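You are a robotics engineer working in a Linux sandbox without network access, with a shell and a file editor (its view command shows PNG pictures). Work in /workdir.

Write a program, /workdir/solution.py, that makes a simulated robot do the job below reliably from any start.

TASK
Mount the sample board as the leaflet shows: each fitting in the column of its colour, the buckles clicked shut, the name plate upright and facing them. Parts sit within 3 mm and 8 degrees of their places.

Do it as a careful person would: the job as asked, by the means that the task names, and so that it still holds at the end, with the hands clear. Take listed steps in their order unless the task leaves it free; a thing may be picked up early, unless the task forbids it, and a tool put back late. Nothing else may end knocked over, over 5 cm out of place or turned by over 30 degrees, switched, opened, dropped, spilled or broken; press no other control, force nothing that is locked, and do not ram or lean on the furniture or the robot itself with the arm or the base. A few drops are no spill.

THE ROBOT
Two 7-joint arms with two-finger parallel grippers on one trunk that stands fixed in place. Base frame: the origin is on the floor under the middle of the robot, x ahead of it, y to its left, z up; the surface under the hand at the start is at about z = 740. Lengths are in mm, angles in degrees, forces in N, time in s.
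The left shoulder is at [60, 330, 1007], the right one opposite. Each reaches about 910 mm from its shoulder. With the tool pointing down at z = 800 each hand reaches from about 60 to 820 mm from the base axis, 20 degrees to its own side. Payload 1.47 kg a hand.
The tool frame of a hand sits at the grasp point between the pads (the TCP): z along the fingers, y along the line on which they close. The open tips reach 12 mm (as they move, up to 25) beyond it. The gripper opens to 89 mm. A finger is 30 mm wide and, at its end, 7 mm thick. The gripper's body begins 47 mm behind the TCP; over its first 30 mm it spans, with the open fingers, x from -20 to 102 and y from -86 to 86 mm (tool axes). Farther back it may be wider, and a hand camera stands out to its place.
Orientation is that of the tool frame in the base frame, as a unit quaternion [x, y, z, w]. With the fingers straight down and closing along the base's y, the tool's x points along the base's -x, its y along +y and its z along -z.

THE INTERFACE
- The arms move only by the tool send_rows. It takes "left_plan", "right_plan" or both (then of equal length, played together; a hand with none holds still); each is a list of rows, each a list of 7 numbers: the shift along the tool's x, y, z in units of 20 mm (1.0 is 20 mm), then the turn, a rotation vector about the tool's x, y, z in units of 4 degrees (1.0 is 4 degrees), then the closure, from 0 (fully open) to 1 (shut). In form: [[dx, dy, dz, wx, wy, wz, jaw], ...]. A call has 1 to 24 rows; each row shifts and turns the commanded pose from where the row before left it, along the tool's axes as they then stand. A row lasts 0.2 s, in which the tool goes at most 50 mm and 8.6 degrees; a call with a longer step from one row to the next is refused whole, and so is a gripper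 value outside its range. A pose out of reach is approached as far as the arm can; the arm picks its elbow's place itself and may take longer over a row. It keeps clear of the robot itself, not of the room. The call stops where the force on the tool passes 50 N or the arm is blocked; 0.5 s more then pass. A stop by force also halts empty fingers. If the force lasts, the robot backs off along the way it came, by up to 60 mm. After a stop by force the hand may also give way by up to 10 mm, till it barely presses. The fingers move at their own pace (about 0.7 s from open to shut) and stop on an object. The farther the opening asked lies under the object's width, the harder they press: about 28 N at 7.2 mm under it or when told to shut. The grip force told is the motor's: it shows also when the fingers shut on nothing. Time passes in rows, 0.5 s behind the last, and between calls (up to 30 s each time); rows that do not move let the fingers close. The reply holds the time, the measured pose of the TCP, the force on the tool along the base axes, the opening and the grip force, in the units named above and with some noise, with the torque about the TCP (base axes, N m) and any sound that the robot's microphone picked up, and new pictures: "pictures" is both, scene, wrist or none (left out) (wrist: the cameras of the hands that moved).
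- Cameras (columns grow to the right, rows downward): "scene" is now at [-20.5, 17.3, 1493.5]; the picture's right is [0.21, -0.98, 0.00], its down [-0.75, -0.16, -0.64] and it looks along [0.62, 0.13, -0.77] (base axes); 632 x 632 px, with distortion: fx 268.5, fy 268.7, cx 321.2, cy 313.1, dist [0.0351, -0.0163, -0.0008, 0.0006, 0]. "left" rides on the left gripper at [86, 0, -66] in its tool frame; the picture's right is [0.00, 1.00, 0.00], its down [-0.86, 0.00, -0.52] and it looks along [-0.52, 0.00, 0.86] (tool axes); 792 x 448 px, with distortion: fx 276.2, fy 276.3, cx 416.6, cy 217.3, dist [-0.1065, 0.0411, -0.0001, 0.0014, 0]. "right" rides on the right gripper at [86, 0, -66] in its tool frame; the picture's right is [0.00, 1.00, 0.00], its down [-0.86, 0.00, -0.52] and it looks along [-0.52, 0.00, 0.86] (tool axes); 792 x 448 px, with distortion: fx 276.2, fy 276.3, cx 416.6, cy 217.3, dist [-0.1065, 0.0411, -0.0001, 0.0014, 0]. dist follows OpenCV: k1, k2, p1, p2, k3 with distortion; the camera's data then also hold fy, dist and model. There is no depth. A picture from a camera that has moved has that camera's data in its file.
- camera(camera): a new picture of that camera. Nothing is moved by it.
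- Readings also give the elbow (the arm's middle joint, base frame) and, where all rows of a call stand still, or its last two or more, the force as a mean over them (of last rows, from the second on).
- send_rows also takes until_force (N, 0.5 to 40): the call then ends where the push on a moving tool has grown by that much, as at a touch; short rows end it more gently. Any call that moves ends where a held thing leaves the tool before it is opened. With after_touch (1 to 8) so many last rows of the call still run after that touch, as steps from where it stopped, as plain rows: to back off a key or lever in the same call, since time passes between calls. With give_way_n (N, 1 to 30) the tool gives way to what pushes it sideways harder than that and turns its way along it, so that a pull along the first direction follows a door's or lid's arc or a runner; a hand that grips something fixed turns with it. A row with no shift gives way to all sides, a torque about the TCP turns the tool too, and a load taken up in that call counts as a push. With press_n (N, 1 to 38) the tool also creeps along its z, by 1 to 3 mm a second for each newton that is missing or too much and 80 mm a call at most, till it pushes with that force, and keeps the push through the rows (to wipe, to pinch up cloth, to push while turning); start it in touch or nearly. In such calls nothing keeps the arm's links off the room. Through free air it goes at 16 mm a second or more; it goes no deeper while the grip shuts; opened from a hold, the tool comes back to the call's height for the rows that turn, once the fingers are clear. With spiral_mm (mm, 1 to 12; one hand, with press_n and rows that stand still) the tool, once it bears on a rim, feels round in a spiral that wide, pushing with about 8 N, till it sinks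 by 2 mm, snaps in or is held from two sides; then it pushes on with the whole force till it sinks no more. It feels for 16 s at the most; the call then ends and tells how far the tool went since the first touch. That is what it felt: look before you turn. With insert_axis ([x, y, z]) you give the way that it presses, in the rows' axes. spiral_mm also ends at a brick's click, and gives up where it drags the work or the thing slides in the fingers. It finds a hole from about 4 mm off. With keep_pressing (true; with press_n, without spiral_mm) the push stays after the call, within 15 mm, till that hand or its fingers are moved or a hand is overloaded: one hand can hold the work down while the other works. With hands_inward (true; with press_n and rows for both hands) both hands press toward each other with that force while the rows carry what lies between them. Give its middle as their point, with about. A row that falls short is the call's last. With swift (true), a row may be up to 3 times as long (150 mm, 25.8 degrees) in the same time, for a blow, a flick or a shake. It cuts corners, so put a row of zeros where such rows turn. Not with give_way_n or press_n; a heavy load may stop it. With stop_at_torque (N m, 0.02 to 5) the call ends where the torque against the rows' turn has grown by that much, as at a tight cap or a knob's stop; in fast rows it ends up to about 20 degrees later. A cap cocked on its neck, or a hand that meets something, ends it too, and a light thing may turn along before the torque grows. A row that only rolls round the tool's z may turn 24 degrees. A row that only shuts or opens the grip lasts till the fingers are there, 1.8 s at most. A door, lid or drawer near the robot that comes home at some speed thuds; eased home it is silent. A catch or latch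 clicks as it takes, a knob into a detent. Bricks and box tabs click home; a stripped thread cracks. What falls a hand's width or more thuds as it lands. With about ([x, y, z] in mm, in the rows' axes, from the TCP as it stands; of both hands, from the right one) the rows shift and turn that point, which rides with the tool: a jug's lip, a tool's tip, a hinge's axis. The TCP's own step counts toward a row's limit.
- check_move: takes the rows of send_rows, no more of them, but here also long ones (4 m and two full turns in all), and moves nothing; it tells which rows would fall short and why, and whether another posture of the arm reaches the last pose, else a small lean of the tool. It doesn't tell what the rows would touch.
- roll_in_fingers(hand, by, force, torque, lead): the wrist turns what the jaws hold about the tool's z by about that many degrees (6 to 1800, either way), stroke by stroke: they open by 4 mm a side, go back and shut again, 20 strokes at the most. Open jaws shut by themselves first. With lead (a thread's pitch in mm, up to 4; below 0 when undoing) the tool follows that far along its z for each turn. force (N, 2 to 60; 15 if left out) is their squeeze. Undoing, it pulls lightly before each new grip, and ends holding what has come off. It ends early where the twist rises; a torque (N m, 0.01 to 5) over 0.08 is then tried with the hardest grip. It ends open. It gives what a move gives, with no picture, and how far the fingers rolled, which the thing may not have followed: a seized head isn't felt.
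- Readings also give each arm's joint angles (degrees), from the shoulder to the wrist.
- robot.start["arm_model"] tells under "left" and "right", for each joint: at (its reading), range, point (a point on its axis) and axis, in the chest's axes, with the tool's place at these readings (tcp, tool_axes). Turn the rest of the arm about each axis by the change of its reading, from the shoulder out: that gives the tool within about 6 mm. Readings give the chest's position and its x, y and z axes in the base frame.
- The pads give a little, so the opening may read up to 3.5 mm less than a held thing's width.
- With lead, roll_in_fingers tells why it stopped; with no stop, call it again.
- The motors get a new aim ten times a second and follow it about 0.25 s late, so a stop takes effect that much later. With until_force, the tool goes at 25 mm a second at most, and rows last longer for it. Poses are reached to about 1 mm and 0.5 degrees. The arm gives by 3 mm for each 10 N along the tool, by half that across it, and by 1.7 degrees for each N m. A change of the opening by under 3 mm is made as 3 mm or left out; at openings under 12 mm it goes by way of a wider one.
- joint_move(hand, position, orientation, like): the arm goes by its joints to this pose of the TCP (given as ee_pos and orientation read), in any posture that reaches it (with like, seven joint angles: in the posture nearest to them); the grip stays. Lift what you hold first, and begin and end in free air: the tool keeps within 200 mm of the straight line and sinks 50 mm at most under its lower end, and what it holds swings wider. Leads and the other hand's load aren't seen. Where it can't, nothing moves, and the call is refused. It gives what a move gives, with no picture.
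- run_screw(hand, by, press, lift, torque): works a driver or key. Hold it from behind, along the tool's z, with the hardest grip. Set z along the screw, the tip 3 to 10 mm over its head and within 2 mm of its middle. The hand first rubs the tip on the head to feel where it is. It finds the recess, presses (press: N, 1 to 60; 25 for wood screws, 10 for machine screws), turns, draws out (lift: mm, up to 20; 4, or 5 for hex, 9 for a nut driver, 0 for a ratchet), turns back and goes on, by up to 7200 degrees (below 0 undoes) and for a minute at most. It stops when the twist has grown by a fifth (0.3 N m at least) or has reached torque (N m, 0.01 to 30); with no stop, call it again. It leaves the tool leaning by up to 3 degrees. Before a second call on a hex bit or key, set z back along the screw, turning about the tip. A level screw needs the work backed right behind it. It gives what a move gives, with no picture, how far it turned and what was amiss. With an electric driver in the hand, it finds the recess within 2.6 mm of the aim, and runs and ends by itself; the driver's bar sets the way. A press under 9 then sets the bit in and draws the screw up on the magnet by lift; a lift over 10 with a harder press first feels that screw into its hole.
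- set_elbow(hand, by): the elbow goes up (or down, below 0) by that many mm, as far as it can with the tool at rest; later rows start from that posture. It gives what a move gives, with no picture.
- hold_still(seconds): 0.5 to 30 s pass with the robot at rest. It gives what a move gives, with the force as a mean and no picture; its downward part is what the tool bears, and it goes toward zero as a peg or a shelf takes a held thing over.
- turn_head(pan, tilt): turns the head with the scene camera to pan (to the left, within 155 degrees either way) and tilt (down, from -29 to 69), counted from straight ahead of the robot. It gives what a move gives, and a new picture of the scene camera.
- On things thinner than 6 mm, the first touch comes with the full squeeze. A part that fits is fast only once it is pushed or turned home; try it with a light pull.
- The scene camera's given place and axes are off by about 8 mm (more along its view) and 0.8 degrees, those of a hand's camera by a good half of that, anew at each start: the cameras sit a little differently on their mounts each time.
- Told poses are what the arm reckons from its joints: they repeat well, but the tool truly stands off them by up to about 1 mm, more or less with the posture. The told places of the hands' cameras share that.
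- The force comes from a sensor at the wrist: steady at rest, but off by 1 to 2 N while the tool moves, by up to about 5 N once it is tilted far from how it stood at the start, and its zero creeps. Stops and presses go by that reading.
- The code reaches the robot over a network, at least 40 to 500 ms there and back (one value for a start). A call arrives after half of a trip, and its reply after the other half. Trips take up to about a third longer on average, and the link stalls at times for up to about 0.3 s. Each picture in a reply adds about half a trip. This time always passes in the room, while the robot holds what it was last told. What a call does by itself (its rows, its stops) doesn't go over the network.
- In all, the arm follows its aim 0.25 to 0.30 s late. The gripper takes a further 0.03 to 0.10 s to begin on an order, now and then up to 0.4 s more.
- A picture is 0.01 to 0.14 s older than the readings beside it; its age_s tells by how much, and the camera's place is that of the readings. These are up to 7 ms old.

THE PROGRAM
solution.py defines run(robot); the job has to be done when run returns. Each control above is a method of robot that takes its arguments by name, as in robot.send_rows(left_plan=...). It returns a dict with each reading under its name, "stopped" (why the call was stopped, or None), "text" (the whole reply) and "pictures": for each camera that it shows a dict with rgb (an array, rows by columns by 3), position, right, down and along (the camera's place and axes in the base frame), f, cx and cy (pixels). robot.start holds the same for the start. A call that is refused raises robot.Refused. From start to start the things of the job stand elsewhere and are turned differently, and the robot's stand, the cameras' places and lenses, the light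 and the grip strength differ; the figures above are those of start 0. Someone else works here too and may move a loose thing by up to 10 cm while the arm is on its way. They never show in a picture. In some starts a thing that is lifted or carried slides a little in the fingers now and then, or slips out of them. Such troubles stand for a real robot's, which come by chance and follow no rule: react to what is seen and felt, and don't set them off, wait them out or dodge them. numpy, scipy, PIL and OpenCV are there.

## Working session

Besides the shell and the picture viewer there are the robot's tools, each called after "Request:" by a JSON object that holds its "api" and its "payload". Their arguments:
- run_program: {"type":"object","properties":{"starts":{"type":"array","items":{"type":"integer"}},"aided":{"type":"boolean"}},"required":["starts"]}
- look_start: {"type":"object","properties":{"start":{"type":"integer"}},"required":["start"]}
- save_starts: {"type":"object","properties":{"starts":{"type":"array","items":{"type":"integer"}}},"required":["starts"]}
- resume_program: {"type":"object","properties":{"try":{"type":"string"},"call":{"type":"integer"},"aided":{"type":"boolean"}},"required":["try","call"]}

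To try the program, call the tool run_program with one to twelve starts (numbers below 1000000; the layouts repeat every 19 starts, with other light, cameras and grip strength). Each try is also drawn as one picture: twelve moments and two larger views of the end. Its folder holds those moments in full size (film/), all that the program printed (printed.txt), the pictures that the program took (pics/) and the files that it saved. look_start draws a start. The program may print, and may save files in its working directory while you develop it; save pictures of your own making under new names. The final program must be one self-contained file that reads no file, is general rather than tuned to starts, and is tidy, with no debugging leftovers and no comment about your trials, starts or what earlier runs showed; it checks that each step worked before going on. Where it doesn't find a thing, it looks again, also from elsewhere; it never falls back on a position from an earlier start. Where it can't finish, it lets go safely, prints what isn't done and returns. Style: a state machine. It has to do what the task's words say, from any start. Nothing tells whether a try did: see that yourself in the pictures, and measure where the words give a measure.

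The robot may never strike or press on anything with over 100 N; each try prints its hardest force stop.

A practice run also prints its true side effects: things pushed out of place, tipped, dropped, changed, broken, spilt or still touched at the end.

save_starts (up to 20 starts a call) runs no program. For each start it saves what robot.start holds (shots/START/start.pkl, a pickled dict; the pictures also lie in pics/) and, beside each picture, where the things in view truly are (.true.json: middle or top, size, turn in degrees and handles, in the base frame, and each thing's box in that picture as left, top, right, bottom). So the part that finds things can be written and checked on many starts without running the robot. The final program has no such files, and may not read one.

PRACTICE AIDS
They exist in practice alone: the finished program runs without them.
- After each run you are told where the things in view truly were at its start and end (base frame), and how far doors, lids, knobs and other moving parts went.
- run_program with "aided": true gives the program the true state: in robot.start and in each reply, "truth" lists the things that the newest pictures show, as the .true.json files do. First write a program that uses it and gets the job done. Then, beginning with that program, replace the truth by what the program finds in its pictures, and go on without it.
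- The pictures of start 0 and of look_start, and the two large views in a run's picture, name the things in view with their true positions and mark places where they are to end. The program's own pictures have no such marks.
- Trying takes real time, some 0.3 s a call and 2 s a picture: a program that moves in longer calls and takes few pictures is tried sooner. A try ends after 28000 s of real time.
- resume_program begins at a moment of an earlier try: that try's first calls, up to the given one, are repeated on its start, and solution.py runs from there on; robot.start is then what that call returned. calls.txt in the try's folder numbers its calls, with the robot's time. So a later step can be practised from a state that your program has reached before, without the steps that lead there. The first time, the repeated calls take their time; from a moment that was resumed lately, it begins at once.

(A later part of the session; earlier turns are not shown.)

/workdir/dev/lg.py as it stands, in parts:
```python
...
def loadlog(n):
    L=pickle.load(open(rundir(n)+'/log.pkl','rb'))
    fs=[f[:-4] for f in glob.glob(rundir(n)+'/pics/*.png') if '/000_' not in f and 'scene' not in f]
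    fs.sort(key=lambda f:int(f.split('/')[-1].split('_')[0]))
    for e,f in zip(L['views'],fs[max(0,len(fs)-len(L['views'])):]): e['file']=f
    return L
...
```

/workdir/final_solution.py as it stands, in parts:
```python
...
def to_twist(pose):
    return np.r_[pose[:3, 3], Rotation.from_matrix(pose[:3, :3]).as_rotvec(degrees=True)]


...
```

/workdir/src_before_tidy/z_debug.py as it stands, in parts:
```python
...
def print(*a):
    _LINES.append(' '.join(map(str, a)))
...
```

```bash
cd /workdir && cat src/c_find.py; cat src/z_debug.py; cat build.py
```

```text
# ---------------------------------------------------------------- finding the board

def board_drawing(yaw, scale):
    """The board from above in rough colours, rows along x and columns along y, and its mask."""
    half = int(norm(BOARD_HALF) * scale) + 8
    canvas = np.zeros((2 * half + 1, 2 * half + 1, 3), np.float32) + np.float32(MAT_COLOUR)
    paints = {'white': (215, 215, 215), 'purple': (150, 85, 180), 'orange': (205, 115, 60)}
    layers = [(BOARD_OUTLINE, (170, 125, 85)), (FIELD_OUTLINE, (100, 103, 112))]
    layers += [(label_outline(colour), paints[colour]) for colour in COLUMNS]
    layers += [(outline, (180, 178, 170)) for outline, _, _ in holder_outlines()]
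    for outline, colour in layers:
        pixels = outline @ frame(yaw=yaw)[:2, :2].T * scale + half
        cv2.fillPoly(canvas, [np.rint(pixels[:, ::-1] * 8).astype(np.int32)], colour, shift=3)
    edge = int(np.max(np.abs(frame(yaw=yaw)[:2, :2]) @ BOARD_HALF) * scale) + 5
    return canvas[half - edge:half + edge + 1, half - edge:half + edge + 1]


def contrasts(rgb):
    """Colour differences and brightness, without their slow changes."""
    r, g, b = cv2.split(np.log(rgb + 20))
    image = cv2.GaussianBlur(np.dstack([2 * (r - g), 2 * (b - g), 0.5 * g]), (0, 0), 1.0)
    return image - cv2.GaussianBlur(image, (0, 0), 8)


def spot_board(view, z, centre, reach, yaws, scale=0.4):
    """The board's rough pose within reach of centre, and how well it matches."""
    steps = np.arange(-reach - 210, reach + 210, 1 / scale)
    x, y = np.meshgrid(steps + centre[0], steps + centre[1], indexing='ij')
    pixels = view.project(np.dstack([x, y, np.full_like(x, z)])).astype(np.float32)
    plan = cv2.remap(cv2.GaussianBlur(view.rgb, (0, 0), 0.8), pixels, None, cv2.INTER_LINEAR)
    seen = cv2.remap((~view.hand_mask(12)).astype(np.uint8), pixels, None, cv2.INTER_NEAREST) > 0
    plan[~seen] = MAT_COLOUR
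    plan = contrasts(plan) * ~grown(~seen, 2)[..., None]
    plan += np.random.default_rng(0).normal(0, 0.01, plan.shape).astype(np.float32)
    best = (None, 0.0)
    for yaw in yaws:
        drawing = contrasts(board_drawing(yaw, scale))
        _, score, _, corner = cv2.minMaxLoc(cv2.matchTemplate(plan, drawing, cv2.TM_CCORR_NORMED))
        if score > best[1]:
            row, column = corner[1] + len(drawing) // 2, corner[0] + len(drawing) // 2
            best = (frame(x[row, column], y[row, column], z, yaw), score)
    return best


def edge_samples(outline, z, outward, channel, spacing):
    """Rows of point, normal from bright to dark, and the channel that shows the edge."""
    rows = []
    for a, b in zip(outline, np.roll(outline, -1, 0)):
        length = norm(b - a)
        count = max(1, int(length / spacing))
        normal = outward * np.array([b[1] - a[1], a[0] - b[0]]) / length
        rows += [(*(a + (b - a) * (i + 0.5) / count), z, *normal, 0, channel) for i in range(count)]
    return rows


def board_edges():
    rows = edge_samples(FIELD_OUTLINE, 0, -1, 1, 6)
    for colour in COLUMNS:
        rows += edge_samples(label_outline(colour), 0, 1, 2, 5)
    for outline, holes, height in holder_outlines():
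        if height < 10:
            rows += edge_samples(outline, height, 1, 0, 4)
            for hole in holes:
                rows += edge_samples(hole, height, -1, 0, 4)
    rows = np.array(rows)
    return rows[:, :3], rows[:, 3:6], rows[:, 6].astype(int)


BOARD_EDGES = board_edges()


def find_edges(view, channels, points, normals, kinds, reach):
    """The nearest strong edge across each sample: its pixel, its normal and whether there is one."""
    pixels = view.project(points)
    along = view.project(points + np.cross((0, 0, 0.1), normals)) - pixels
    across = along[:, ::-1] * (1, -1) / (norm(along, axis=1)[:, None] + 1e-9)
    across *= np.sign(((view.project(points + 0.1 * normals) - pixels) * across).sum(1))[:, None]
    offsets = np.arange(-reach - 1.5, reach + 1.51, 0.25)
    line = pixels[:, None] + across[:, None] * offsets[:, None]
    layer = np.broadcast_to(kinds[:, None], line.shape[:2])
    profile = map_coordinates(channels, [layer, line[..., 1], line[..., 0]], order=1, mode='nearest')
    fall = -4 * gaussian_filter1d(profile, 2, axis=1, order=1, mode='nearest')
    peak = np.argmax(fall[:, 6:-6], 1) + 6
    a, b, c = (fall[np.arange(len(peak)), peak + k] for k in (-1, 0, 1))
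    offset = offsets[peak] + 0.25 * np.clip(0.5 * (a - c) / (a - 2 * b + c - 1e-9), -1, 1)
    return pixels + across * offset[:, None], across, (b > 5) & (b >= a) & (b >= c)


def fit_board(view, board, hidden, reaches, doubt):
    """The board's pose as this view has it, and the share of its visible edges that agree.
    doubt: how far (mm, degrees) the camera may stand off its pose."""
    points, normals, kinds = BOARD_EDGES
    free = ~hidden
    free[:4], free[-4:], free[:, :25], free[:, -25:] = False, False, False, False
    shown = view.lookup(free, apply(board, points), False)
    if shown.sum() < 40:
        return board, 0.0
    points, normals = apply(board, points[shown]), normals[shown] @ board[:3, :3].T
    kinds = kinds[shown]
    rgb = view.rgb
    channels = np.stack([rgb.mean(2), rgb[..., 0] - rgb[..., 2], rgb.max(2)])
    start, twist = view.pose, np.zeros(6)
    prior = 1 / np.repeat(doubt, 3) ** 2

    def misses(trial):
        view.pose = start @ from_twist(trial)
        return ((view.project(points) - found) * across).sum(1)

    for reach in reaches:
        view.pose = start @ from_twist(twist)
        found, across, good = find_edges(view, channels, points, normals, kinds, reach)
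        slopes = np.stack([(misses(twist + step) - misses(twist)) * 1e3
                           for step in np.eye(6) * 1e-3], 1)
        scale = max(0.3, reach / 6)
        for _ in range(4):
            miss = misses(twist)
            weight = good * 0.1 / (scale ** 2 + miss ** 2)
            twist = twist - np.linalg.solve(slopes.T @ (slopes * weight[:, None]) + np.diag(prior),
                                            slopes.T @ (weight * miss) + prior * twist)
    share = np.mean(good & (np.abs(misses(twist)) < 0.6))
    corrected, view.pose = view.pose, start
    return start @ inv(corrected) @ board, share


def solve_camera(sightings, camera, board):
    """The camera's pose on the tool and the board's pose, from first guesses of both and several
    (tool's pose, board in the camera's frame). The board is level and keeps its height."""
    def unpack(x):
        return camera @ from_twist(x[:6]), nudged(board, np.array([x[6], x[7], 0, 0, 0, x[8]]))

    def misses(x):
        mount, at = unpack(x)
        noise = np.repeat((0.4, 0.08), 3)
        rows = [to_twist(inv(tool @ mount) @ at @ inv(seen)) / noise for tool, seen in sightings]
        return np.concatenate(rows + [x[:6] / np.repeat((10.0, 1.0), 3)])

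    result = least_squares(misses, np.zeros(9), loss='soft_l1')
    note('camera', result.x, np.sqrt(np.mean(result.fun ** 2)), len(sightings))
    return unpack(result.x)


# ---------------------------------------------------------------- finding the parts

class Blob:
    """A patch of one colour in a view."""

    def __init__(self, view, colour, labels, index, stats):
        left, top, width, height, self.area = stats
        self.view, self.colour = view, colour
        self.box = np.r_[np.maximum((left - 13, top - 13), 0),
                         np.minimum((left + width + 13, top + height + 13), view.size)]
        self.mask = crop(labels, self.box) == index
        self.centre = np.array([left + (width - 1) / 2, top + (height - 1) / 2])
        self.span = np.hypot(width, height)
        self.rim = grown(self.mask, 6) & ~grown(self.mask, 3)
        self._image = None

    @property
    def image(self):
        """The patch's colour feature with everything else around it levelled out."""
        if self._image is None:
            image = feature(self.view, self.colour, self.box)
            level = np.median(image[self.rim])
            self._image = np.float32(grown(self.mask, 3) * np.maximum(image - level, 0))
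        return self._image

    def match(self, shape, pose, slack=5):
        """How well the shape matches, and its pose after the best shift of up to slack pixels."""
        box = self.box + (slack, slack, -slack, -slack)
        drawing = shaded(paint(self.view, shape, pose, box, 2), self.colour)
        drawing = cv2.GaussianBlur(drawing, (0, 0), 1.0)
        if drawing.std() < 1e-3:
            return 0.0, pose
        _, score, _, corner = cv2.minMaxLoc(
            cv2.matchTemplate(self.image, drawing, cv2.TM_CCOEFF_NORMED))
        middle = apply(pose, shape.middle)
        moved = self.view.at_height(self.view.project(middle) + corner - slack, middle[2])[0]
        return score, shifted(pose, moved - middle)


def find_blobs(view, ignore):
    """Whole patches in the parts' colours that lie on the mat or the board."""
    classes, blobs = view.classes, []
    hand = view.hand_mask(4)
    ground = classes['mat'] | classes['field'] | ignore
    for colour in FEATURES:
        mask = cv2.morphologyEx((classes[colour] & ~ignore).astype(np.uint8), cv2.MORPH_CLOSE,
                                np.ones((3, 3), np.uint8))
        count, labels, stats, _ = cv2.connectedComponentsWithStats(mask)
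        for index in range(1, count):
            left, top, width, height, area = stats[index]
            if area < 30 or max(width, height) > 330 or min(left, top) < 2 \
                    or np.any(np.array([left + width, top + height]) > view.size - 2):
                continue
            blob = Blob(view, colour, labels, index, stats[index])
            if not crop(hand, blob.box)[blob.mask].any() \
                    and crop(ground, blob.box)[blob.rim].mean() > 0.55:
                blobs.append(blob)
    return blobs


def identify(blob, options, level):
    """The best (score, pose) for each of the options (shape, rest, yaws) that could be the blob."""
    view, results = blob.view, []
    for shape, rest, yaws in options:
        middle = apply(rest, shape.middle)
        spot = view.at_height(blob.centre, level + middle[2])[0]
        trials = []
        for yaw in yaws:
            pose = frame(spot[0], spot[1], level, yaw) @ shifted(rest, (-middle[0], -middle[1], 0))
            span = norm(np.ptp(view.project(apply(pose, shape.points)), axis=0))
            if 0.6 * span - 3 < blob.span < 1.25 * span + 3:
                trials.append(blob.match(shape, pose))
        results.append(max(trials, key=lambda trial: trial[0], default=(0.0, None)))
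    return results


def drawn(view, things, colours):
    """The mask of where those of the things (shape, pose, colour) show that have these colours.
    Later things hide earlier ones."""
    mask = np.zeros(view.rgb.shape[:2], bool)
    for shape, pose, colour in things:
        box = box_around(view, apply(pose, shape.points), 1)
        crop(mask, box)[paint(view, shape, pose, box, 1)[..., :3].sum(2) > 0.5] = colour in colours
    return mask


def evidence(view, colour, scenery):
    """How much each pixel speaks for the top, the wall and the inside of a thing of this colour
    that is not in the known scenery."""
    classes = view.classes
    top = wall = np.where(classes[colour], 1.0, np.where(classes['glare'], -0.2, -1.0))
    if colour == 'white':
        grey = ~(classes['mat'] | grown(classes['orange'] | classes['purple'], 1))
        field = grown(drawn(view, scenery, ['field']), 2)
        wall = np.where(classes['white'], 0.8, np.where(field, -0.15, 0.6))
        wall = np.where(grey, wall, -1.0)
    weights = np.dstack([top, wall, 0.4 * wall]).astype(np.float32)
    known = grown(drawn(view, scenery, [colour]), 2)
    weights[known] = np.minimum(weights[known], 0)
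    weights[view.hand_mask(3)] = 0
    return weights


def support(views, weights, shape, pose):
    """How many square millimetres of the pictures' evidence speak for a shape in this pose."""
    total = 0.0
    for view, weight in zip(views, weights):
        box = box_around(view, apply(pose, shape.points), 2)
        total += ((paint(view, shape, pose, box, 2)[..., :3] * crop(weight, box)).sum()
                  / resolution(view, pose[:3, 3]) ** 2)
    return total / len(views)


def guess_poses(views, weights, shape, turns, spot, level):
    """For each of the turns, the support and the pose at the place near spot that has the most."""
    steps = np.arange(-30, 30.1, 1.5)
    places = np.stack(np.meshgrid(spot[0] + steps, spot[1] + steps, level + np.arange(3, 60, 1.5)), -1)
    places = places.reshape(-1, 3)
    centre = np.array([spot[0], spot[1], level + 12])
    boxes = [box_around(view, around(centre, 80), 20) for view in views]
    pixels = [view.project(places) - view.project(centre) for view in views]
    guesses = []
    for turn in turns:
        pose = shifted(turn, centre - apply(turn, shape.middle))
        points = apply(pose, shape.points)
        lift = places[:, 2] - centre[2] + points[:, 2].min() - level
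        total = np.where(lift < -1.5, -np.inf, -0.5 * lift)
        for view, weight, box, offsets in zip(views, weights, boxes, pixels):
            own = box_around(view, points, 1)
            own = np.r_[np.maximum(own[:2], box[:2]), np.minimum(own[2:], box[2:])]
            layers = np.ascontiguousarray(paint(view, shape, pose, own, 2)[..., :3])
            scores = cv2.matchTemplate(crop(weight, box), layers, cv2.TM_CCORR)
            corners = np.rint(offsets + own[:2] - box[:2]).astype(int)
            column, row = np.clip(corners, 0, np.array(scores.shape[::-1]) - 1).T
            total += scores[row, column] / resolution(view, centre) ** 2 / len(views)
        best = np.argmax(total)
        guesses.append((total[best], shifted(pose, places[best] - centre)))
    return sorted(guesses, key=lambda guess: -guess[0])


import pickle, time, traceback
np.set_printoptions(precision=2, suppress=True, linewidth=220)
LOG = {'views': [], 'notes': []}
import builtins
_LINES = []
def print(*a):
    _LINES.append(' '.join(map(str, a)))
def note(*a):
    print('   ', *[np.round(to_twist(x), 2) if isinstance(x, np.ndarray) and x.shape == (4, 4) else round(float(x), 3) if isinstance(x, (float, np.floating)) else x for x in a])
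class Spy:
    def __init__(s, r): s.r = r; s.start = r.start; s.Refused = r.Refused; s.n = 0; s.truth = None
    def __getattr__(s, k):
        def call(**kw):
            s.n += 1; rep = getattr(s.r, k)(**kw)
            if rep.get('truth'): s.truth = rep['truth']
            st = rep.get('stopped')
            LOG.setdefault('calls',{})[s.n]=(k,kw,{a:b for a,b in rep.items() if a not in ('pictures','truth','text')})
            if st and 'as much as was asked' not in st: print('    STOP', s.n, k, st[:260])
            if 'fell short' in rep.get('text', '') or 'out of reach' in rep.get('text', ''): print('    SHORT', s.n, rep['text'][:300])
            if rep.get('heard'): print('    SOUND', s.n, rep['heard'])
            return rep
        return call
_look = Hand.look
def _dlook(self):
    v = _look(self); J = JOB
    LOG['views'].append(dict(call=self.robot.n, hand=self.name, state=J.state_name, pose=v.pose, tool=v.tool, opening=v.opening, board=J.world.board,
        part=J.part.name if J.part else None, held=J.held if J.world.held else None, truth=self.robot.truth,
        parts={p.name: (p.pose, p.mounted) for p in J.world.parts}))
    return v
Hand.look = _dlook
def snapshot(J):
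    w=J.world
    return dict(board=w.board, leaflet=w.leaflet, tall=w.tall.astype('f'), clutter=w.clutter.astype('f'), maps=[np.packbits(m) for m in (w.mat,w.seen,w.sharp)],
        parts=[{k:v for k,v in p.__dict__.items() if k not in ('shape','grips','cloud','place','turns','yaws')} for p in w.parts],
        hands=[dict(offset=h.offset,camera=h.camera,jaw=h.jaw,aim=h.aim,parked=h.parked) for h in J.hands],
        start={k:J.robot.start[k] for k in ('arm_model','chest position')})
def restore(J,S):
    w=J.world; w.board,w.leaflet,w.tall,w.clutter=S['board'],S['leaflet'],S['tall'],S['clutter']
    w.mat,w.seen,w.sharp=[np.unpackbits(m)[:w.mat.size].reshape(w.mat.shape)>0 for m in S['maps']]
    for p,d in zip(w.parts,S['parts']):
        p.__dict__.update(d)
        if p.pose is not None: p.locate(p.pose,p.trust)
    for h,d in zip(J.hands,S['hands']): h.__dict__.update(d)
def run(robot):
    global JOB
    robot = Spy(robot)
    if SNAP: robot.start=dict(robot.start,**SNAP['start'],pictures={n:dict(position=(0,0,0),right=(1,0,0),down=(0,1,0),along=(0,0,1),rgb=np.zeros((448,792,3),'u1'),f=276.2,cx=416.6,cy=217.3,dist=[-0.1065,0.0411,0,0,0]) for n in ('left','right')}); robot.n=SNAP['call']
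    J = JOB = Job(robot); state = J.clear_arms; LOG['snaps']={}
    if SNAP: restore(J,SNAP); state=J.choose
    try:
        if SETUP: state=SETUP(J) or state
        while state:
            J.state_name = state.__name__; t0 = time.process_time(); n0 = robot.n
            if J.state_name=='choose':
                LOG['snaps'][n0]=dict(snapshot(J),call=n0)
            nxt = state(); R = J.hands[0].readings
            h = J.move.hand if J.move else J.hands[0]
            if J.state_name != 'choose':
                print(f"[{n0}-{robot.n}] t={R['time_s']:.0f} cpu={time.process_time()-t0:.1f} {J.state_name} {J.part.name if J.part else ''} {h.name} J={np.round(R[h.name+'_joint angles']).astype(int).tolist()}")
            if J.state_name == 'approach' and J.move:
                m = J.move; note('plan', 'mounts' if m.mounts else f'RELAY {m.goal[:3,3]}', 'cost', m.cost, 'gripyaw', m.grip.key[0]*15, 'pitch', m.grip.pitch, 'open', m.opening, 'facing', J.part.facing, None if J.part.pose is None else J.part.pose)
            if J.state_name == 'survey':
                note('board', J.world.board, 'leaflet', J.world.leaflet, 'clutter', len(J.world.clutter))
                for hd in J.hands: note(hd.name, hd.camera, hd.offset)
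                for p in J.world.parts: note(p.name, None if p.pose is None else np.r_[p.pose[:3, 3], heading(p.pose)], p.trust, p.facing)
                LOG['maps'] = (J.world.mat.copy(), J.world.seen.copy(), J.world.clutter, J.world.tall)
            if STOP_AT and STOP_AT(J): break
            state = nxt
    except Exception:
        print(traceback.format_exc())
    pickle.dump(LOG, open('log.pkl', 'wb')); open('log.txt', 'w').write('\n'.join(_LINES) + '\n')
    builtins.print('unmounted:', [p.name for p in J.world.parts if not p.mounted], 'snaps', sum('SOUND' in l and 'snap' in l for l in _LINES))
SNAP = SETUP = None
STOP_AT = None
import sys,glob,pickle,base64,zlib,re
fs=sorted(glob.glob('/workdir/src/[a-y]_*.py'))
s=''.join(open(f).read() for f in fs)
if 'final' not in sys.argv:
    s+=open('/workdir/src/z_debug.py').read()
    for a in sys.argv[1:]:
        m=re.fullmatch(r'(\d+)\.?(\d*):(\d+)',a)
        if m:
            S=pickle.load(open(glob.glob(f'/workdir/runs/{int(m[1]):03d}_start'+(m[2] or '*'))[0]+'/log.pkl','rb'))['snaps'][int(m[3])]
            a='import base64,zlib\nSNAP=pickle.loads(zlib.decompress(base64.b64decode(%r)))'%base64.b64encode(zlib.compress(pickle.dumps(S)))
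        s+=a+'\n'
else:
    s=''.join(l for l in s.splitlines(True) if not l.lstrip().startswith('note('))
open('/workdir/solution.py','w').write(s); compile(s,'solution.py','exec'); print(len(s.splitlines()),'lines')
```

```bash
cd /workdir && cat src/b_vision.py; wc -l runs/039_start171015/calls.txt; sed -n '355,440p' runs/039_start171015/calls.txt | cut -c1-150
```

```text
# ---------------------------------------------------------------- pictures

MAT_COLOUR = np.array([73.0, 90.0, 73.0])
FEATURES = {'orange': (1, 0, -1), 'purple': (0.3, -1, 0.7), 'white': (0.4, 0, 0.4)}


def told_pose(picture):
    u, _, v = np.linalg.svd(np.column_stack([picture[k] for k in ('right', 'down', 'along')]))
    pose = frame(*picture['position'])
    pose[:3, :3] = u @ v
    return pose


class View:
    """One picture with its camera's pose and, for a hand's camera, the state of that hand."""

    def __init__(self, picture, pose, tool=None, opening=JAW_SPAN):
        self.rgb = np.asarray(picture['rgb'])[..., :3].astype(np.float32)
        self.size = np.array(self.rgb.shape[1::-1])
        self.focal = np.array([picture['f'], picture.get('fy', picture['f'])])
        self.centre = np.array([picture['cx'], picture['cy']])
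        self.dist = np.array(picture.get('dist', np.zeros(5)), float)
        self.pose, self.tool, self.opening = pose, tool, opening
        self._classes = None

    def project(self, points):
        local = (np.asarray(points, float) - self.pose[:3, 3]) @ self.pose[:3, :3]
        depth = np.maximum(local[..., 2], 1.0)
        x, y = local[..., 0] / depth, local[..., 1] / depth
        k1, k2, p1, p2, k3 = self.dist
        r = np.minimum(x * x + y * y, 4.0)
        gain = 1 + r * (k1 + r * (k2 + r * k3))
        bent = np.stack([x * gain + 2 * p1 * x * y + p2 * (r + 2 * x * x),
                         y * gain + p1 * (r + 2 * y * y) + 2 * p2 * x * y], -1)
        return np.clip(bent * self.focal + self.centre, -9999, 9999)

    def at_height(self, pixels, z):
        """Where the pixels' rays meet the level z."""
        matrix = np.diag([*self.focal, 1.0])
        matrix[:2, 2] = self.centre
        flat = cv2.undistortPointsIter(np.array(pixels, float).reshape(-1, 1, 2), matrix,
                                       self.dist, None, None, (3, 40, 1e-6))[:, 0]
        rays = np.c_[flat, np.ones(len(flat))] @ self.pose[:3, :3].T
        reach = (z - self.pose[2, 3]) / np.minimum(rays[:, 2], -0.02)
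        return self.pose[:3, 3] + rays * reach[:, None]

    def lookup(self, image, points, outside=0):
        """The values of a picture-sized image at these points."""
        pixels = np.rint(self.project(points)).astype(int)
        inside = np.all((pixels >= 0) & (pixels < self.size), -1)
        pixels[~inside] = 0
        values = image[pixels[..., 1], pixels[..., 0]]
        values[~inside] = outside
        return values

    def cover(self, bodies, grow=0):
        """The mask of some convex bodies, each given by its points."""
        mask = np.zeros(self.rgb.shape[:2], np.uint8)
        for points in bodies:
            hull = cv2.convexHull(np.rint(self.project(points) * 8).astype(np.int32))
            cv2.fillConvexPoly(mask, hull, 1, shift=3)
        return grown(mask, grow)

    def hand_mask(self, grow):
        if self.tool is None:
            return self.cover([])
        boxes = [box[:4] + (max(box[4], -75), box[5])
                 for box in finger_boxes(self.opening) + BODY_BOXES[:1]]
        return self.cover([apply(self.tool, list(itertools.product(b[:2], b[2:4], b[4:])))
                           for b in boxes], grow)

    def shows(self, points, margin=3):
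        """Whether all the points are in the picture and clear of the hand."""
        free = ~self.hand_mask(margin)
        free[:margin], free[-margin:] = False, False
        return self.lookup(free, points, False).all()

    @property
    def classes(self):
        """Masks by colour, balanced on the green mat. Yellow counts as orange. Strong light pales
        the colours, up to a glare that may be any of them."""
        if self._classes is None:
            raw = balanced = cv2.GaussianBlur(self.rgb, (0, 0), 0.8) + 1
            r, g, b = cv2.split(raw)
            green = (g > 1.08 * r) & (g > 1.05 * b) & (g > 45)
            if green.mean() > 0.02:
                balanced = raw * np.float32(MAT_COLOUR / np.median(raw[green], 0))
            r, g, b = cv2.split(balanced)
            low, high = balanced.min(2), balanced.max(2)

            def pale(more, less, by):
                lead = np.minimum(*(image[..., more] - image[..., less] for image in (raw, balanced)))
                return (raw.max(2) > 190) & (lead > by)

            pale_orange = pale(0, 2, 26) & (g < 1.1 * r) & (g > b)
            self._classes = {
                'mat': (g > 1.1 * r) & (g > 1.1 * b) & (g > 25) & ((g < 170) | green),
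                'field': (b > 1.02 * r) & (b > 0.98 * g) & (high < 1.35 * low) & (g > 45) & (g < 175),
                'orange': (r > 1.55 * b) & (r - b > 35) & (g < 1.15 * r) | pale_orange,
                'purple': (b > 1.35 * g) & (r > 1.1 * g) & (b - g > 22) | pale(2, 1, 18) & pale(0, 1, 12),
                'white': (low > 115) & (high < 1.16 * low) | (raw.min(2) > 215) & ~pale_orange,
                'glare': raw.min(2) > 205}
        return self._classes


def grown(mask, pixels):
    disc = cv2.getStructuringElement(cv2.MORPH_ELLIPSE, (2 * pixels + 1,) * 2)
    return cv2.dilate(mask.astype(np.uint8), disc) > 0


def opened(mask, size):
    """The mask without what is thinner than size."""
    return cv2.morphologyEx(mask.astype(np.uint8), cv2.MORPH_OPEN, np.ones((size, size), np.uint8)) > 0


def resolution(view, point):
    """Pixels to the millimetre at a point."""
    return view.focal[0] / norm(np.asarray(point) - view.pose[:3, 3], axis=-1)


def paint(view, shape, pose, box, fine=3):
    """Draws a shape into a box (left, top, right, bottom) of the view. The channels tell how
    much of each pixel is top, wall and inside, and which way the wall faces."""
    eye = (view.pose[:3, 3] - pose[:3, 3]) @ pose[:3, :3]
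    sight = eye - shape.centres
    front = np.flatnonzero(np.einsum('ij,ij->i', sight, shape.normals) > 0)
    nearness = np.where(shape.caps, -np.einsum('ij,ij->i', sight, shape.normals),
                        -norm(sight, axis=1))
    order = np.lexsort((nearness[front], shape.caps[front],
                        -norm(eye - shape.group_centres[front], axis=1)))
    normals = shape.normals @ pose[:3, :3].T
    across = np.cross(pose[:3, :3] @ eye, (0, 0, 1))
    up = np.clip(normals[:, 2], 0, 1)
    outer = ~shape.inner
    colours = np.c_[up * outer, (1 - up) * outer, shape.inner,
                    0.5 + 0.5 * outer * (normals @ across) / (norm(across) + 1e-9)] * 254
    pixels = view.project(apply(pose, shape.points)) - box[:2]
    pixels = np.rint(((pixels + 0.5) * fine - 0.5) * 16).astype(np.int32)
    width, height = box[2] - box[0], box[3] - box[1]
    canvas = np.zeros((height * fine, width * fine, 4), np.uint8)
    canvas[..., 3] = 127
    colours = colours.tolist()
    for i in front[order]:
        cv2.fillPoly(canvas, [pixels[loop] for loop in shape.loops[i]], colours[i], shift=4)
    canvas = cv2.resize(canvas, (width, height), interpolation=cv2.INTER_AREA)
    return (canvas.astype(np.float32) - np.float32([0, 0, 0, 127])) / 254


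def box_around(view, points, margin):
    pixels = view.project(points)
    low = np.clip(np.floor(pixels.min(0)) - margin, 0, view.size - 2)
    high = np.clip(np.ceil(pixels.max(0)) + margin + 1, low + 2, view.size)
    return np.r_[low, high].astype(int)


def crop(image, box):
    return image[box[1]:box[3], box[0]:box[2]]


def shaded(layers, colour):
    """A likely look of painted layers: a bright top, dimmer walls and a dark inside."""
    return layers[..., :3] @ np.float32((1, 0.25, 0) if colour == 'white' else (1, 0.55, 0.2))


def feature(view, colour, box):
    return crop(view.rgb, box) @ np.float32(FEATURES[colour])


def regress(design, target, weight):
    """The weighted least-squares factors of the design's columns."""
    weighted = design * weight[:, None]
    gram = (weighted.T @ design).astype(float)
    return np.linalg.solve(gram + 1e-2 * np.eye(len(gram)), weighted.T @ target)


class Patch:
    """The piece of a view round a shape, with the layers of the known things (shape, pose) behind."""

    def __init__(self, view, shape, pose, backdrop):
        self.view, self.shape = view, shape
        self.box = box_around(view, apply(pose, shape.points), 8)
        self.image = crop(view.rgb, self.box).reshape(-1, 3)
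        behind = crop(view.hand_mask(0), self.box).astype(np.float32)[..., None]
        for thing in backdrop:
            layers = paint(view, *thing, self.box, 2)[..., :3]
            behind = np.dstack([behind * (1 - layers.sum(2, keepdims=True)), layers])
        rows, columns = np.indices(behind.shape[:2], np.float32) / max(behind.shape[:2])
        self.behind = np.dstack([behind[..., behind.any((0, 1))], np.ones_like(rows), rows, columns])

    def basis(self, pose, blur):
        layers = paint(self.view, self.shape, pose, self.box)
        solid = layers[..., :3].sum(2)
        ground = np.dstack([self.behind, cv2.GaussianBlur(solid, (0, 0), 3)]) * (1 - solid[..., None])
        stack = cv2.GaussianBlur(np.dstack([layers, ground]), (0, 0), blur)
        return stack.reshape(len(self.image), -1), solid

    def compare(self, pose, blur):
        """Colours the layers so that they match the picture. Returns the share of the picture's
        contrast that the shape explains."""
        self.design, solid = self.basis(pose, blur)
        near = grown(solid > 0.5, 5).ravel().astype(np.float32)
        miss = norm(self.image - self.design @ regress(self.design, self.image, near), axis=1)
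        scale = max(2.5 * np.median(miss[near > 0]), 25.0) if near.any() else 25.0
        self.weight = near / (1 + (miss / scale) ** 2).astype(np.float32)
        self.colours = regress(self.design, self.image, self.weight)
        self.rest = self.image - self.design @ self.colours
        behind = self.behind.reshape(len(self.image), -1)
        without = self.image - behind @ regress(behind, self.image, self.weight)
        return 1 - (self.weight @ (self.rest ** 2).sum(1) + 1) / (self.weight @ (without ** 2).sum(1) + 1)

    def equations(self, pose, steps, blur):
        """The normal equations for how much of each step would better the match."""
        self.compare(pose, blur)
        slopes = np.stack([(self.basis(nudged(pose, s), blur)[0] - self.basis(nudged(pose, -s), blur)[0])
                           @ self.colours / 2 for s in steps], -1)
        for k in range(len(steps)):
            slopes[..., k] -= self.design @ regress(self.design, slopes[..., k], self.weight)
        return np.einsum('p,pck,pcl->kl', self.weight, slopes, np.dstack([slopes, self.rest]), optimize=True)


def fit_shape(views, shape, pose, freedoms, backdrop=(), rounds=5):
    """Moves a shape along the twists in freedoms till its shaded drawings match the pictures.
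    Returns the pose and the share of the pictures' contrast that the shape explains."""
    def pixel_step(twist):
        moved = [views[0].project(apply(nudged(pose, twist * k), shape.points[::3])) for k in (0, 0.01)]
        return 0.007 / (norm(moved[1] - moved[0], axis=1).max() + 1e-4)

    patches = [Patch(view, shape, pose, backdrop) for view in views]
    steps = np.array([twist * pixel_step(twist) for twist in np.array(freedoms, float)])
    for turn in range(rounds):
        system = sum(patch.equations(pose, steps, 1.3 if turn < 2 else 0.9) for patch in patches)
        gram, pull = system[:, :-1], system[:, -1]
        amounts = np.linalg.solve(gram + np.eye(len(steps)) * (1e-3 * np.trace(gram) + 1), pull)
        pose = nudged(pose, np.clip(amounts, -3, 3) @ steps)
    return pose, np.mean([patch.compare(pose, 0.9) for patch in patches])


ON_A_LEVEL = [(1, 0, 0, 0, 0, 0), (0, 1, 0, 0, 0, 0), (0, 0, 0, 0, 0, 1)]
532 runs/039_start171015/calls.txt
355 701.1 s joint_move
356 702.0 s send_rows
357 704.4 s joint_move
358 706.1 s send_rows
359 709.6 s joint_move
360 713.0 s joint_move
361 713.9 s send_rows
362 716.8 s joint_move
363 717.7 s send_rows
364 722.1 s joint_move
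365 723.0 s send_rows
366 725.6 s joint_move
367 726.5 s send_rows
368 733.5 s joint_move
369 736.8 s joint_move
370 737.8 s send_rows
371 740.9 s joint_move
372 741.8 s send_rows
373 743.2 s joint_move
374 744.1 s send_rows
375 749.8 s joint_move
376 753.2 s joint_move
377 754.1 s send_rows
378 757.6 s joint_move
379 759.3 s joint_move
380 760.2 s send_rows
381 761.9 s joint_move
382 765.3 s joint_move
383 766.2 s send_rows
384 768.5 s joint_move
385 769.4 s send_rows
386 772.0 s joint_move
387 772.9 s send_rows
388 775.9 s joint_move
389 776.8 s send_rows
390 780.9 s joint_move
391 781.8 s send_rows
392 794.4 s joint_move
393 795.3 s send_rows
394 798.7 s joint_move
395 799.6 s send_rows
396 802.1 s joint_move
397 803.0 s send_rows
398 809.2 s joint_move
399 810.1 s send_rows
400 813.6 s joint_move
401 817.0 s joint_move
402 817.9 s send_rows
403 821.0 s joint_move
404 821.9 s send_rows
405 825.2 s joint_move
406 826.1 s send_rows
407 830.2 s joint_move
408 831.1 s send_rows
409 843.0 s joint_move
410 846.3 s joint_move
411 847.2 s send_rows
412 849.8 s joint_move
413 850.7 s send_rows
414 854.3 s joint_move
415 857.6 s joint_move
416 858.5 s send_rows
417 861.1 s joint_move
418 862.1 s send_rows
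419 865.6 s joint_move
420 868.9 s joint_move
421 869.9 s send_rows
422 873.4 s joint_move
423 876.7 s joint_move
424 877.6 s send_rows
425 881.2 s joint_move
426 884.5 s joint_move
427 885.4 s send_rows
428 888.6 s joint_move
429 889.5 s send_rows
430 893.0 s joint_move
431 896.4 s joint_move
432 897.3 s send_rows
433 900.2 s joint_move
434 901.1 s send_rows
435 902.5 s joint_move
436 903.5 s send_rows
437 909.2 s joint_move
438 912.5 s joint_move
439 913.4 s send_rows
440 917.0 s joint_move
```

```bash
cd /workdir && cat src/d_hand.py; python - <<'E'
exec(open('/workdir/dev/lg.py').read())
L=loadlog('40')
for k,S in L['snaps'].items(): print(k,[int(p['mounted']) for p in S['parts']], to_twist(S['leaflet']))
E
```

```text
# ---------------------------------------------------------------- the hands

DOWN = np.diag([-1.0, 1.0, -1.0, 1.0])
WRIST_BEHIND, WRIST_ASIDE, ARM_LENGTH = 246.8, 76.0, 645.0
CARRY_Z = 845.0
RESTING_PLACE = np.array([310.0, 400.0, 950.0])


def split_turn(pose):
    """A tool's orientation as a yaw and a lean (a rotation vector) off straight down."""
    turn = Rotation.from_matrix((pose @ DOWN)[:3, :3])
    _, _, z, w = turn.as_quat()
    yaw = np.degrees(2 * np.arctan2(z, w))
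    return yaw, (Rotation.from_euler('z', -yaw, degrees=True) * turn).as_rotvec(degrees=True)


class Hand:
    """One arm with its gripper and camera. Its poses are the told ones shifted by offset,
    which puts the table at TABLE_Z and makes both arms agree."""

    def __init__(self, robot, name, readings):
        self.robot, self.name, self.readings = robot, name, readings
        self.side = 1 if name == 'left' else -1
        self.model = robot.start['arm_model'][name]
        self.chest = np.array(robot.start['chest position'], float)
        self.offset = np.zeros(3)
        self.jaw = 0.0
        self.aim = self.tool
        self.first_picture = robot.start['pictures'][name]
        self.camera = inv(self.tool) @ told_pose(self.first_picture)
        self.load = None
        self.parked = False
        self.heard = ''

    @property
    def tool(self):
        pose = np.eye(4)
        pose[:3, :3] = Rotation.from_quat(self.readings[self.name + '_orientation']).as_matrix()
        pose[:3, 3] = self.readings[self.name + '_ee_pos']
        return shifted(pose, self.offset)

    @property
    def opening(self):
        return self.readings[self.name + '_width']

    @property
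    def force(self):
        return np.array(self.readings[self.name + '_contact_force'])

    @property
    def shoulder(self):
        return self.chest + self.model['point'][0] + self.offset

    def azimuth(self, point):
        return np.degrees(np.arctan2(point[1] - self.shoulder[1], point[0] - self.shoulder[0]))

    def winding(self, pose):
        """How far the last joint stands from its end, about."""
        return (self.side * (split_turn(pose)[0] - self.azimuth(pose[:3, 3])) + 7) % 360 - 7

    def downward(self, point, winding):
        return frame(*point, self.azimuth(point) + self.side * winding) @ DOWN

    def spare_reach(self, pose):
        offset = pose[:3, 3] - WRIST_BEHIND * pose[:3, 2] - self.shoulder
        along = offset @ pose[:3, 2]
        return ARM_LENGTH - np.hypot(norm(offset - along * pose[:3, 2]) - WRIST_ASIDE, along)

    def reaches(self, pose):
        lean = norm(split_turn(pose)[1])
        return (self.spare_reach(pose) >= 0 and 6 + lean / 3 <= self.winding(pose) <= 340 - lean / 3
                and norm((pose[:3, 3] - WRIST_BEHIND * pose[:3, 2] - self.shoulder)[:2]) > 195
                and self.side * pose[1, 3] > -240
                and norm(pose[:2, 3] - RESTING_PLACE[:2] * (1, -self.side)) > 230
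                and (lean < 25 or self.joints_allow(pose)))

    def joints_allow(self, pose):
        joints, (low, high) = self.posture(pose), np.array(self.model['range']).T
        return (norm(difference(self.kinematics(joints)[0], pose)) < 1
                and np.all((joints > low + 8) & (joints < high - 8)))

    def within_reach(self, pose):
        """The pose, drawn toward the shoulder as far as it has to be."""
        inward = (self.shoulder - pose[:3, 3]) * (1, 1, 0)
        for _ in range(200):
            if self.spare_reach(pose) >= 0:
                break
            pose = shifted(pose, 2 * inward / norm(inward))
        return pose

    def line(self, start, goal, step=40.0, turn=8.0):
        """Poses on the straight way, which turn the wrist the way that it can."""
        yaws = [self.azimuth(p[:3, 3]) + self.side * self.winding(p) for p in (start, goal)]
        leans = [split_turn(p)[1] for p in (start, goal)]
        count = int(np.ceil(max(norm(goal[:3, 3] - start[:3, 3]) / step, 1e-3,
                                (abs(yaws[1] - yaws[0]) + norm(leans[1] - leans[0])) / turn)))
        return [frame(*(start[:3, 3] + t * (goal[:3, 3] - start[:3, 3])), np.interp(t, (0, 1), yaws))
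                @ from_twist(np.r_[0, 0, 0, leans[0] + t * (leans[1] - leans[0])]) @ DOWN
                for t in np.arange(1, count + 1) / count]

    def through(self, start, waypoints, step=40.0):
        return [pose for a, b in zip([start] + waypoints, waypoints) for pose in self.line(a, b, step)]

    def take(self, reply):
        self.readings.update({key: value for key, value in reply.items() if key != 'pictures'})
        self.heard += str(reply.get('heard', ''))
        return reply

    def follow(self, poses, **options):
        """Sends the poses as rows. Returns why the robot stopped, or None."""
        self.parked = False
        for first in range(0, len(poses), 24):
            stations = [self.aim] + poses[first:first + 24]
            rows = [(to_twist(inv(a) @ b) / np.repeat((20, 4), 3)).tolist() + [float(self.jaw)]
                    for a, b in zip(stations, stations[1:])]
            reply = self.take(self.robot.send_rows(**{self.name + '_plan': rows}, **options))
            if reply['stopped']:
                self.aim = self.nearest_station(stations)
                return reply['stopped']
            self.aim = stations[-1]
        return None

    def nearest_station(self, stations):
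        """The pose on the way through the stations that the tool got to."""
        tool, best = self.tool, []
        for a, b in zip(stations, stations[1:]):
            scale = np.repeat((1, 3), 3)
            step, done = difference(b, a), difference(tool, a) * scale
            part = np.clip(done @ (step * scale) / (norm(step * scale) ** 2 + 1e-9), 0, 1)
            best.append((norm(done - part * step * scale), nudged(a, part * step)))
        off, pose = min(best, key=lambda entry: entry[0])
        return pose if off < 3 else tool

    def go(self, *waypoints):
        """Moves through free air; true if the tool got there."""
        poses = [self.aim] + self.through(self.aim, list(waypoints))
        if self.follow(poses[1:]):
            passed = np.argmin([norm(difference(pose, self.tool)) for pose in poses])
            self.follow(self.line(self.aim, poses[max(0, passed - 1)]))
            return False
        for _ in range(3):
            miss = difference(self.aim, self.tool)
            if norm(miss[:3]) < 2.5 and norm(miss[3:]) < 1.5:
                return True
            self.follow([self.aim])
        self.swing(self.tool)
        return False

    def feel(self, shift, force, step):
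        """Moves straight till the push grows by force; true if something stopped it."""
        count = int(np.ceil(norm(shift) / step)) or 1
        poses = [shifted(self.aim, np.array(shift) * (i + 1) / count) for i in range(count)]
        return self.follow(poses, until_force=force) is not None

    def set_opening(self, width):
        self.jaw = float(np.clip(1 - width / JAW_SPAN, 0, 1))
        self.follow([self.aim])

    def view_of(self, picture):
        return View(picture, self.tool @ self.camera, self.tool, self.opening)

    def would_see(self, tool, points):
        """Whether the points would be well in view from this pose, with open jaws."""
        view = View(self.first_picture, tool @ self.camera, tool)
        return view.shows(points, 8) and np.all(np.abs(view.project(points)[:, 0] - view.centre[0]) < 260)

    def correct(self, shift):
        self.offset = self.offset + shift
        self.aim = shifted(self.aim, shift)

    def look(self):
        """A picture with the arm at rest."""
        rows = [[0.0] * 6 + [self.jaw]]
        reply = self.take(self.robot.send_rows(**{self.name + '_plan': rows}, pictures='wrist'))
        return self.view_of(reply['pictures'][self.name])

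    def kinematics(self, joints):
        """The tool's pose at these joint angles, and its twist for a degree of each joint."""
        pose, pivots, axes = frame(*self.chest + self.offset), [], []
        for point, axis, angle in zip(np.array(self.model['point']), np.array(self.model['axis']),
                                      np.asarray(joints) - self.model['at']):
            pivots.append(apply(pose, point))
            axes.append(pose[:3, :3] @ axis)
            turn = from_twist(np.r_[0, 0, 0, axis / norm(axis) * angle])
            pose = pose @ shifted(turn, point - apply(turn, point))
        end = frame(*self.model['tcp'])
        end[:3, :3] = np.array(self.model['tool_axes']).T
        tool = pose @ end
        return tool, np.c_[np.radians(np.cross(axes, tool[:3, 3] - pivots)), axes].T

    def posture(self, pose):
        """The joint angles for a pose, with the elbow upright over the line to the tool."""
        joints = np.array([-self.side * self.azimuth(pose[:3, 3]), 10, 0, 110, 0, 60,
                           self.winding(pose) - 178])
        for _ in range(30):
            tool, slopes = self.kinematics(joints)
            slopes[:, 2] = 0
            step = np.linalg.lstsq(slopes, difference(pose, tool), rcond=1e-4)[0]
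            joints += step * min(1, 20 / (norm(step) + 1e-9))
            if norm(step) < 0.02:
                break
        return joints

    def arc(self, start, goal):
        """The poses that a swing passes."""
        a, b = self.posture(start), self.posture(goal)
        count = int(max(np.abs(b - a) / (3, 4, 4, 5, 8, 8, 15))) + 2
        return [self.kinematics(joints)[0] for joints in np.linspace(a, b, count)]

    def legs(self, start, goal, depth=3):
        """Poses to swing through so that the tool doesn't sag on its way to goal."""
        arc, floor = self.arc(start, goal), min(start[2, 3], goal[2, 3])
        if not depth or min(pose[2, 3] for pose in arc) > floor - 10:
            return [goal]
        middle = arc[len(arc) // 2]
        middle = self.within_reach(raised(middle, floor + 8 - middle[2, 3]))
        return self.legs(start, middle, depth - 1) + self.legs(middle, goal, depth - 1)

    def swing(self, goal, splits=2):
        """Goes to a pose by the joints, in shorter stretches if need be; true if the tool got there."""
        self.parked = False
        try:
            reply = self.take(self.robot.joint_move(
                hand=self.name, position=(goal[:3, 3] - self.offset).tolist(),
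                orientation=Rotation.from_matrix(goal[:3, :3]).as_quat().tolist(),
                like=self.posture(goal).tolist()))
        except self.robot.Refused:
            note('REFUSED', splits, self.aim, goal, self.posture(goal))
            if not splits:
                return self.follow(self.line(self.aim, goal)) is None
            arc = self.arc(self.aim, goal)
            return self.swing(arc[len(arc) // 2], splits - 1) and self.swing(goal, splits - 1)
        self.aim = self.tool if reply['stopped'] else goal
        return not reply['stopped']

    def resting_pose(self):
        return self.downward(RESTING_PLACE * (1, self.side, 1), 20)
62 [0, 0, 0, 0, 0, 0, 0, 0, 0, 0, 0, 0, 0, 0, 0, 0, 0, 0, 0] [809.33   5.21 740.     0.     0.    -2.67]
65 [0, 0, 0, 0, 0, 0, 0, 0, 0, 0, 0, 0, 0, 0, 0, 0, 0, 0, 0] [809.33   5.21 740.     0.     0.    -2.67]
89 [1, 0, 0, 0, 0, 0, 0, 0, 0, 0, 0, 0, 0, 0, 0, 0, 0, 0, 0] [809.33   5.21 740.     0.     0.    -2.67]
110 [1, 1, 0, 0, 0, 0, 0, 0, 0, 0, 0, 0, 0, 0, 0, 0, 0, 0, 0] [809.33   5.21 740.     0.     0.    -2.67]
131 [1, 1, 0, 0, 0, 0, 0, 0, 0, 0, 0, 0, 0, 0, 0, 0, 0, 0, 0] [809.33   5.21 740.     0.     0.    -2.67]
141 [1, 1, 0, 0, 0, 0, 0, 0, 0, 0, 0, 0, 0, 0, 0, 0, 0, 0, 0] [809.33   5.21 740.     0.     0.    -2.67]
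149 [1, 1, 0, 0, 0, 0, 0, 0, 0, 0, 0, 0, 0, 0, 0, 0, 0, 0, 0] [809.33   5.21 740.     0.     0.    -2.67]
162 [1, 1, 0, 0, 0, 0, 0, 0, 0, 0, 0, 0, 0, 0, 0, 0, 0, 0, 0] [809.33   5.21 740.     0.     0.    -2.67]
170 [1, 1, 0, 0, 0, 0, 0, 0, 0, 0, 0, 0, 0, 0, 0, 0, 0, 0, 0] [809.33   5.21 740.     0.     0.    -2.67]
178 [1, 1, 0, 0, 0, 0, 0, 0, 0, 0, 0, 0, 0, 0, 0, 0, 0, 0, 0] [809.33   5.21 740.     0.     0.    -2.67]
237 [1, 1, 0, 0, 0, 0, 0, 0, 0, 0, 0, 0, 0, 0, 0, 0, 0, 0, 0] [809.33   5.21 740.     0.     0.    -2.67]
243 [1, 1, 0, 0, 0, 0, 0, 0, 0, 0, 0, 0, 0, 0, 0, 0, 0, 0, 0] [809.33   5.21 740.     0.     0.    -2.67]
254 [1, 1, 0, 0, 0, 0, 0, 0, 0, 0, 0, 0, 0, 0, 0, 0, 0, 0, 0] [809.33   5.21 740.     0.     0.    -2.67]
262 [1, 1, 0, 0, 0, 0, 0, 0, 0, 0, 0, 0, 0, 0, 0, 0, 0, 0, 0] [809.33   5.21 740.     0.     0.    -2.67]
283 [1, 1, 1, 0, 0, 0, 0, 0, 0, 0, 0, 0, 0, 0, 0, 0, 0, 0, 0] [809.33   5.21 740.     0.     0.    -2.67]
296 [1, 1, 1, 0, 0, 0, 0, 0, 0, 0, 0, 0, 0, 0, 0, 0, 0, 0, 0] [809.33   5.21 740.     0.     0.    -2.67]
319 [1, 1, 1, 1, 0, 0, 0, 0, 0, 0, 0, 0, 0, 0, 0, 0, 0, 0, 0] [809.33   5.21 740.     0.     0.    -2.67]
332 [1, 1, 1, 1, 0, 0, 0, 0, 0, 0, 0, 0, 0, 0, 0, 0, 0, 0, 0] [809.33   5.21 740.     0.     0.    -2.67]
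351 [1, 1, 1, 1, 1, 0, 0, 0, 0, 0, 0, 0, 0, 0, 0, 0, 0, 0, 0] [809.33   5.21 740.     0.     0.    -2.67]
369 [1, 1, 1, 1, 1, 1, 0, 0, 0, 0, 0, 0, 0, 0, 0, 0, 0, 0, 0] [809.33   5.21 740.     0.     0.    -2.67]
383 [1, 1, 1, 1, 1, 1, 0, 0, 0, 0, 0, 0, 0, 0, 0, 0, 0, 0, 0] [809.33   5.21 740.     0.     0.    -2.67]
402 [1, 1, 1, 1, 1, 1, 1, 0, 0, 0, 0, 0, 0, 0, 0, 0, 0, 0, 0] [809.33   5.21 740.     0.     0.    -2.67]
416 [1, 1, 1, 1, 1, 1, 1, 0, 0, 0, 0, 0, 0, 0, 0, 0, 0, 0, 0] [809.33   5.21 740.     0.     0.    -2.67]
436 [1, 1, 1, 1, 1, 1, 1, 1, 0, 0, 0, 0, 0, 0, 0, 0, 0, 0, 0] [809.33   5.21 740.     0.     0.    -2.67]
455 [1, 1, 1, 1, 1, 1, 1, 1, 1, 0, 0, 0, 0, 0, 0, 0, 0, 0, 0] [809.33   5.21 740.     0.     0.    -2.67]
473 [1, 1, 1, 1, 1, 1, 1, 1, 1, 1, 0, 0, 0, 0, 0, 0, 0, 0, 0] [809.33   5.21 740.     0.     0.    -2.67]
495 [1, 1, 1, 1, 1, 1, 1, 1, 1, 1, 1, 0, 0, 0, 0, 0, 0, 0, 0] [809.33   5.21 740.     0.     0.    -2.67]
514 [1, 1, 1, 1, 1, 1, 1, 1, 1, 1, 1, 1, 0, 0, 0, 0, 0, 0, 0] [809.33   5.21 740.     0.     0.    -2.67]
532 [1, 1, 1, 1, 1, 1, 1, 1, 1, 1, 1, 1, 1, 0, 0, 0, 0, 0, 0] [809.33   5.21 740.     0.     0.    -2.67]
550 [1, 1, 1, 1, 1, 1, 1, 1, 1, 1, 1, 1, 1, 1, 0, 0, 0, 0, 0] [809.33   5.21 740.     0.     0.    -2.67]
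569 [1, 1, 1, 1, 1, 1, 1, 1, 1, 1, 1, 1, 1, 1, 1, 0, 0, 0, 0] [809.33   5.21 740.     0.     0.    -2.67]
588 [1, 1, 1, 1, 1, 1, 1, 1, 1, 1, 1, 1, 1, 1, 1, 1, 0, 0, 0] [809.33   5.21 740.     0.     0.    -2.67]
616 [1, 1, 1, 1, 1, 1, 1, 1, 1, 1, 1, 1, 1, 1, 1, 1, 1, 0, 0] [809.33   5.21 740.     0.     0.    -2.67]
645 [1, 1, 1, 1, 1, 1, 1, 1, 1, 1, 1, 1, 1, 1, 1, 1, 1, 1, 0] [809.33   5.21 740.     0.     0.    -2.67]
673 [1, 1, 1, 1, 1, 1, 1, 1, 1, 1, 1, 1, 1, 1, 1, 1, 1, 1, 1] [809.33   5.21 740.     0.     0.    -2.67]
```

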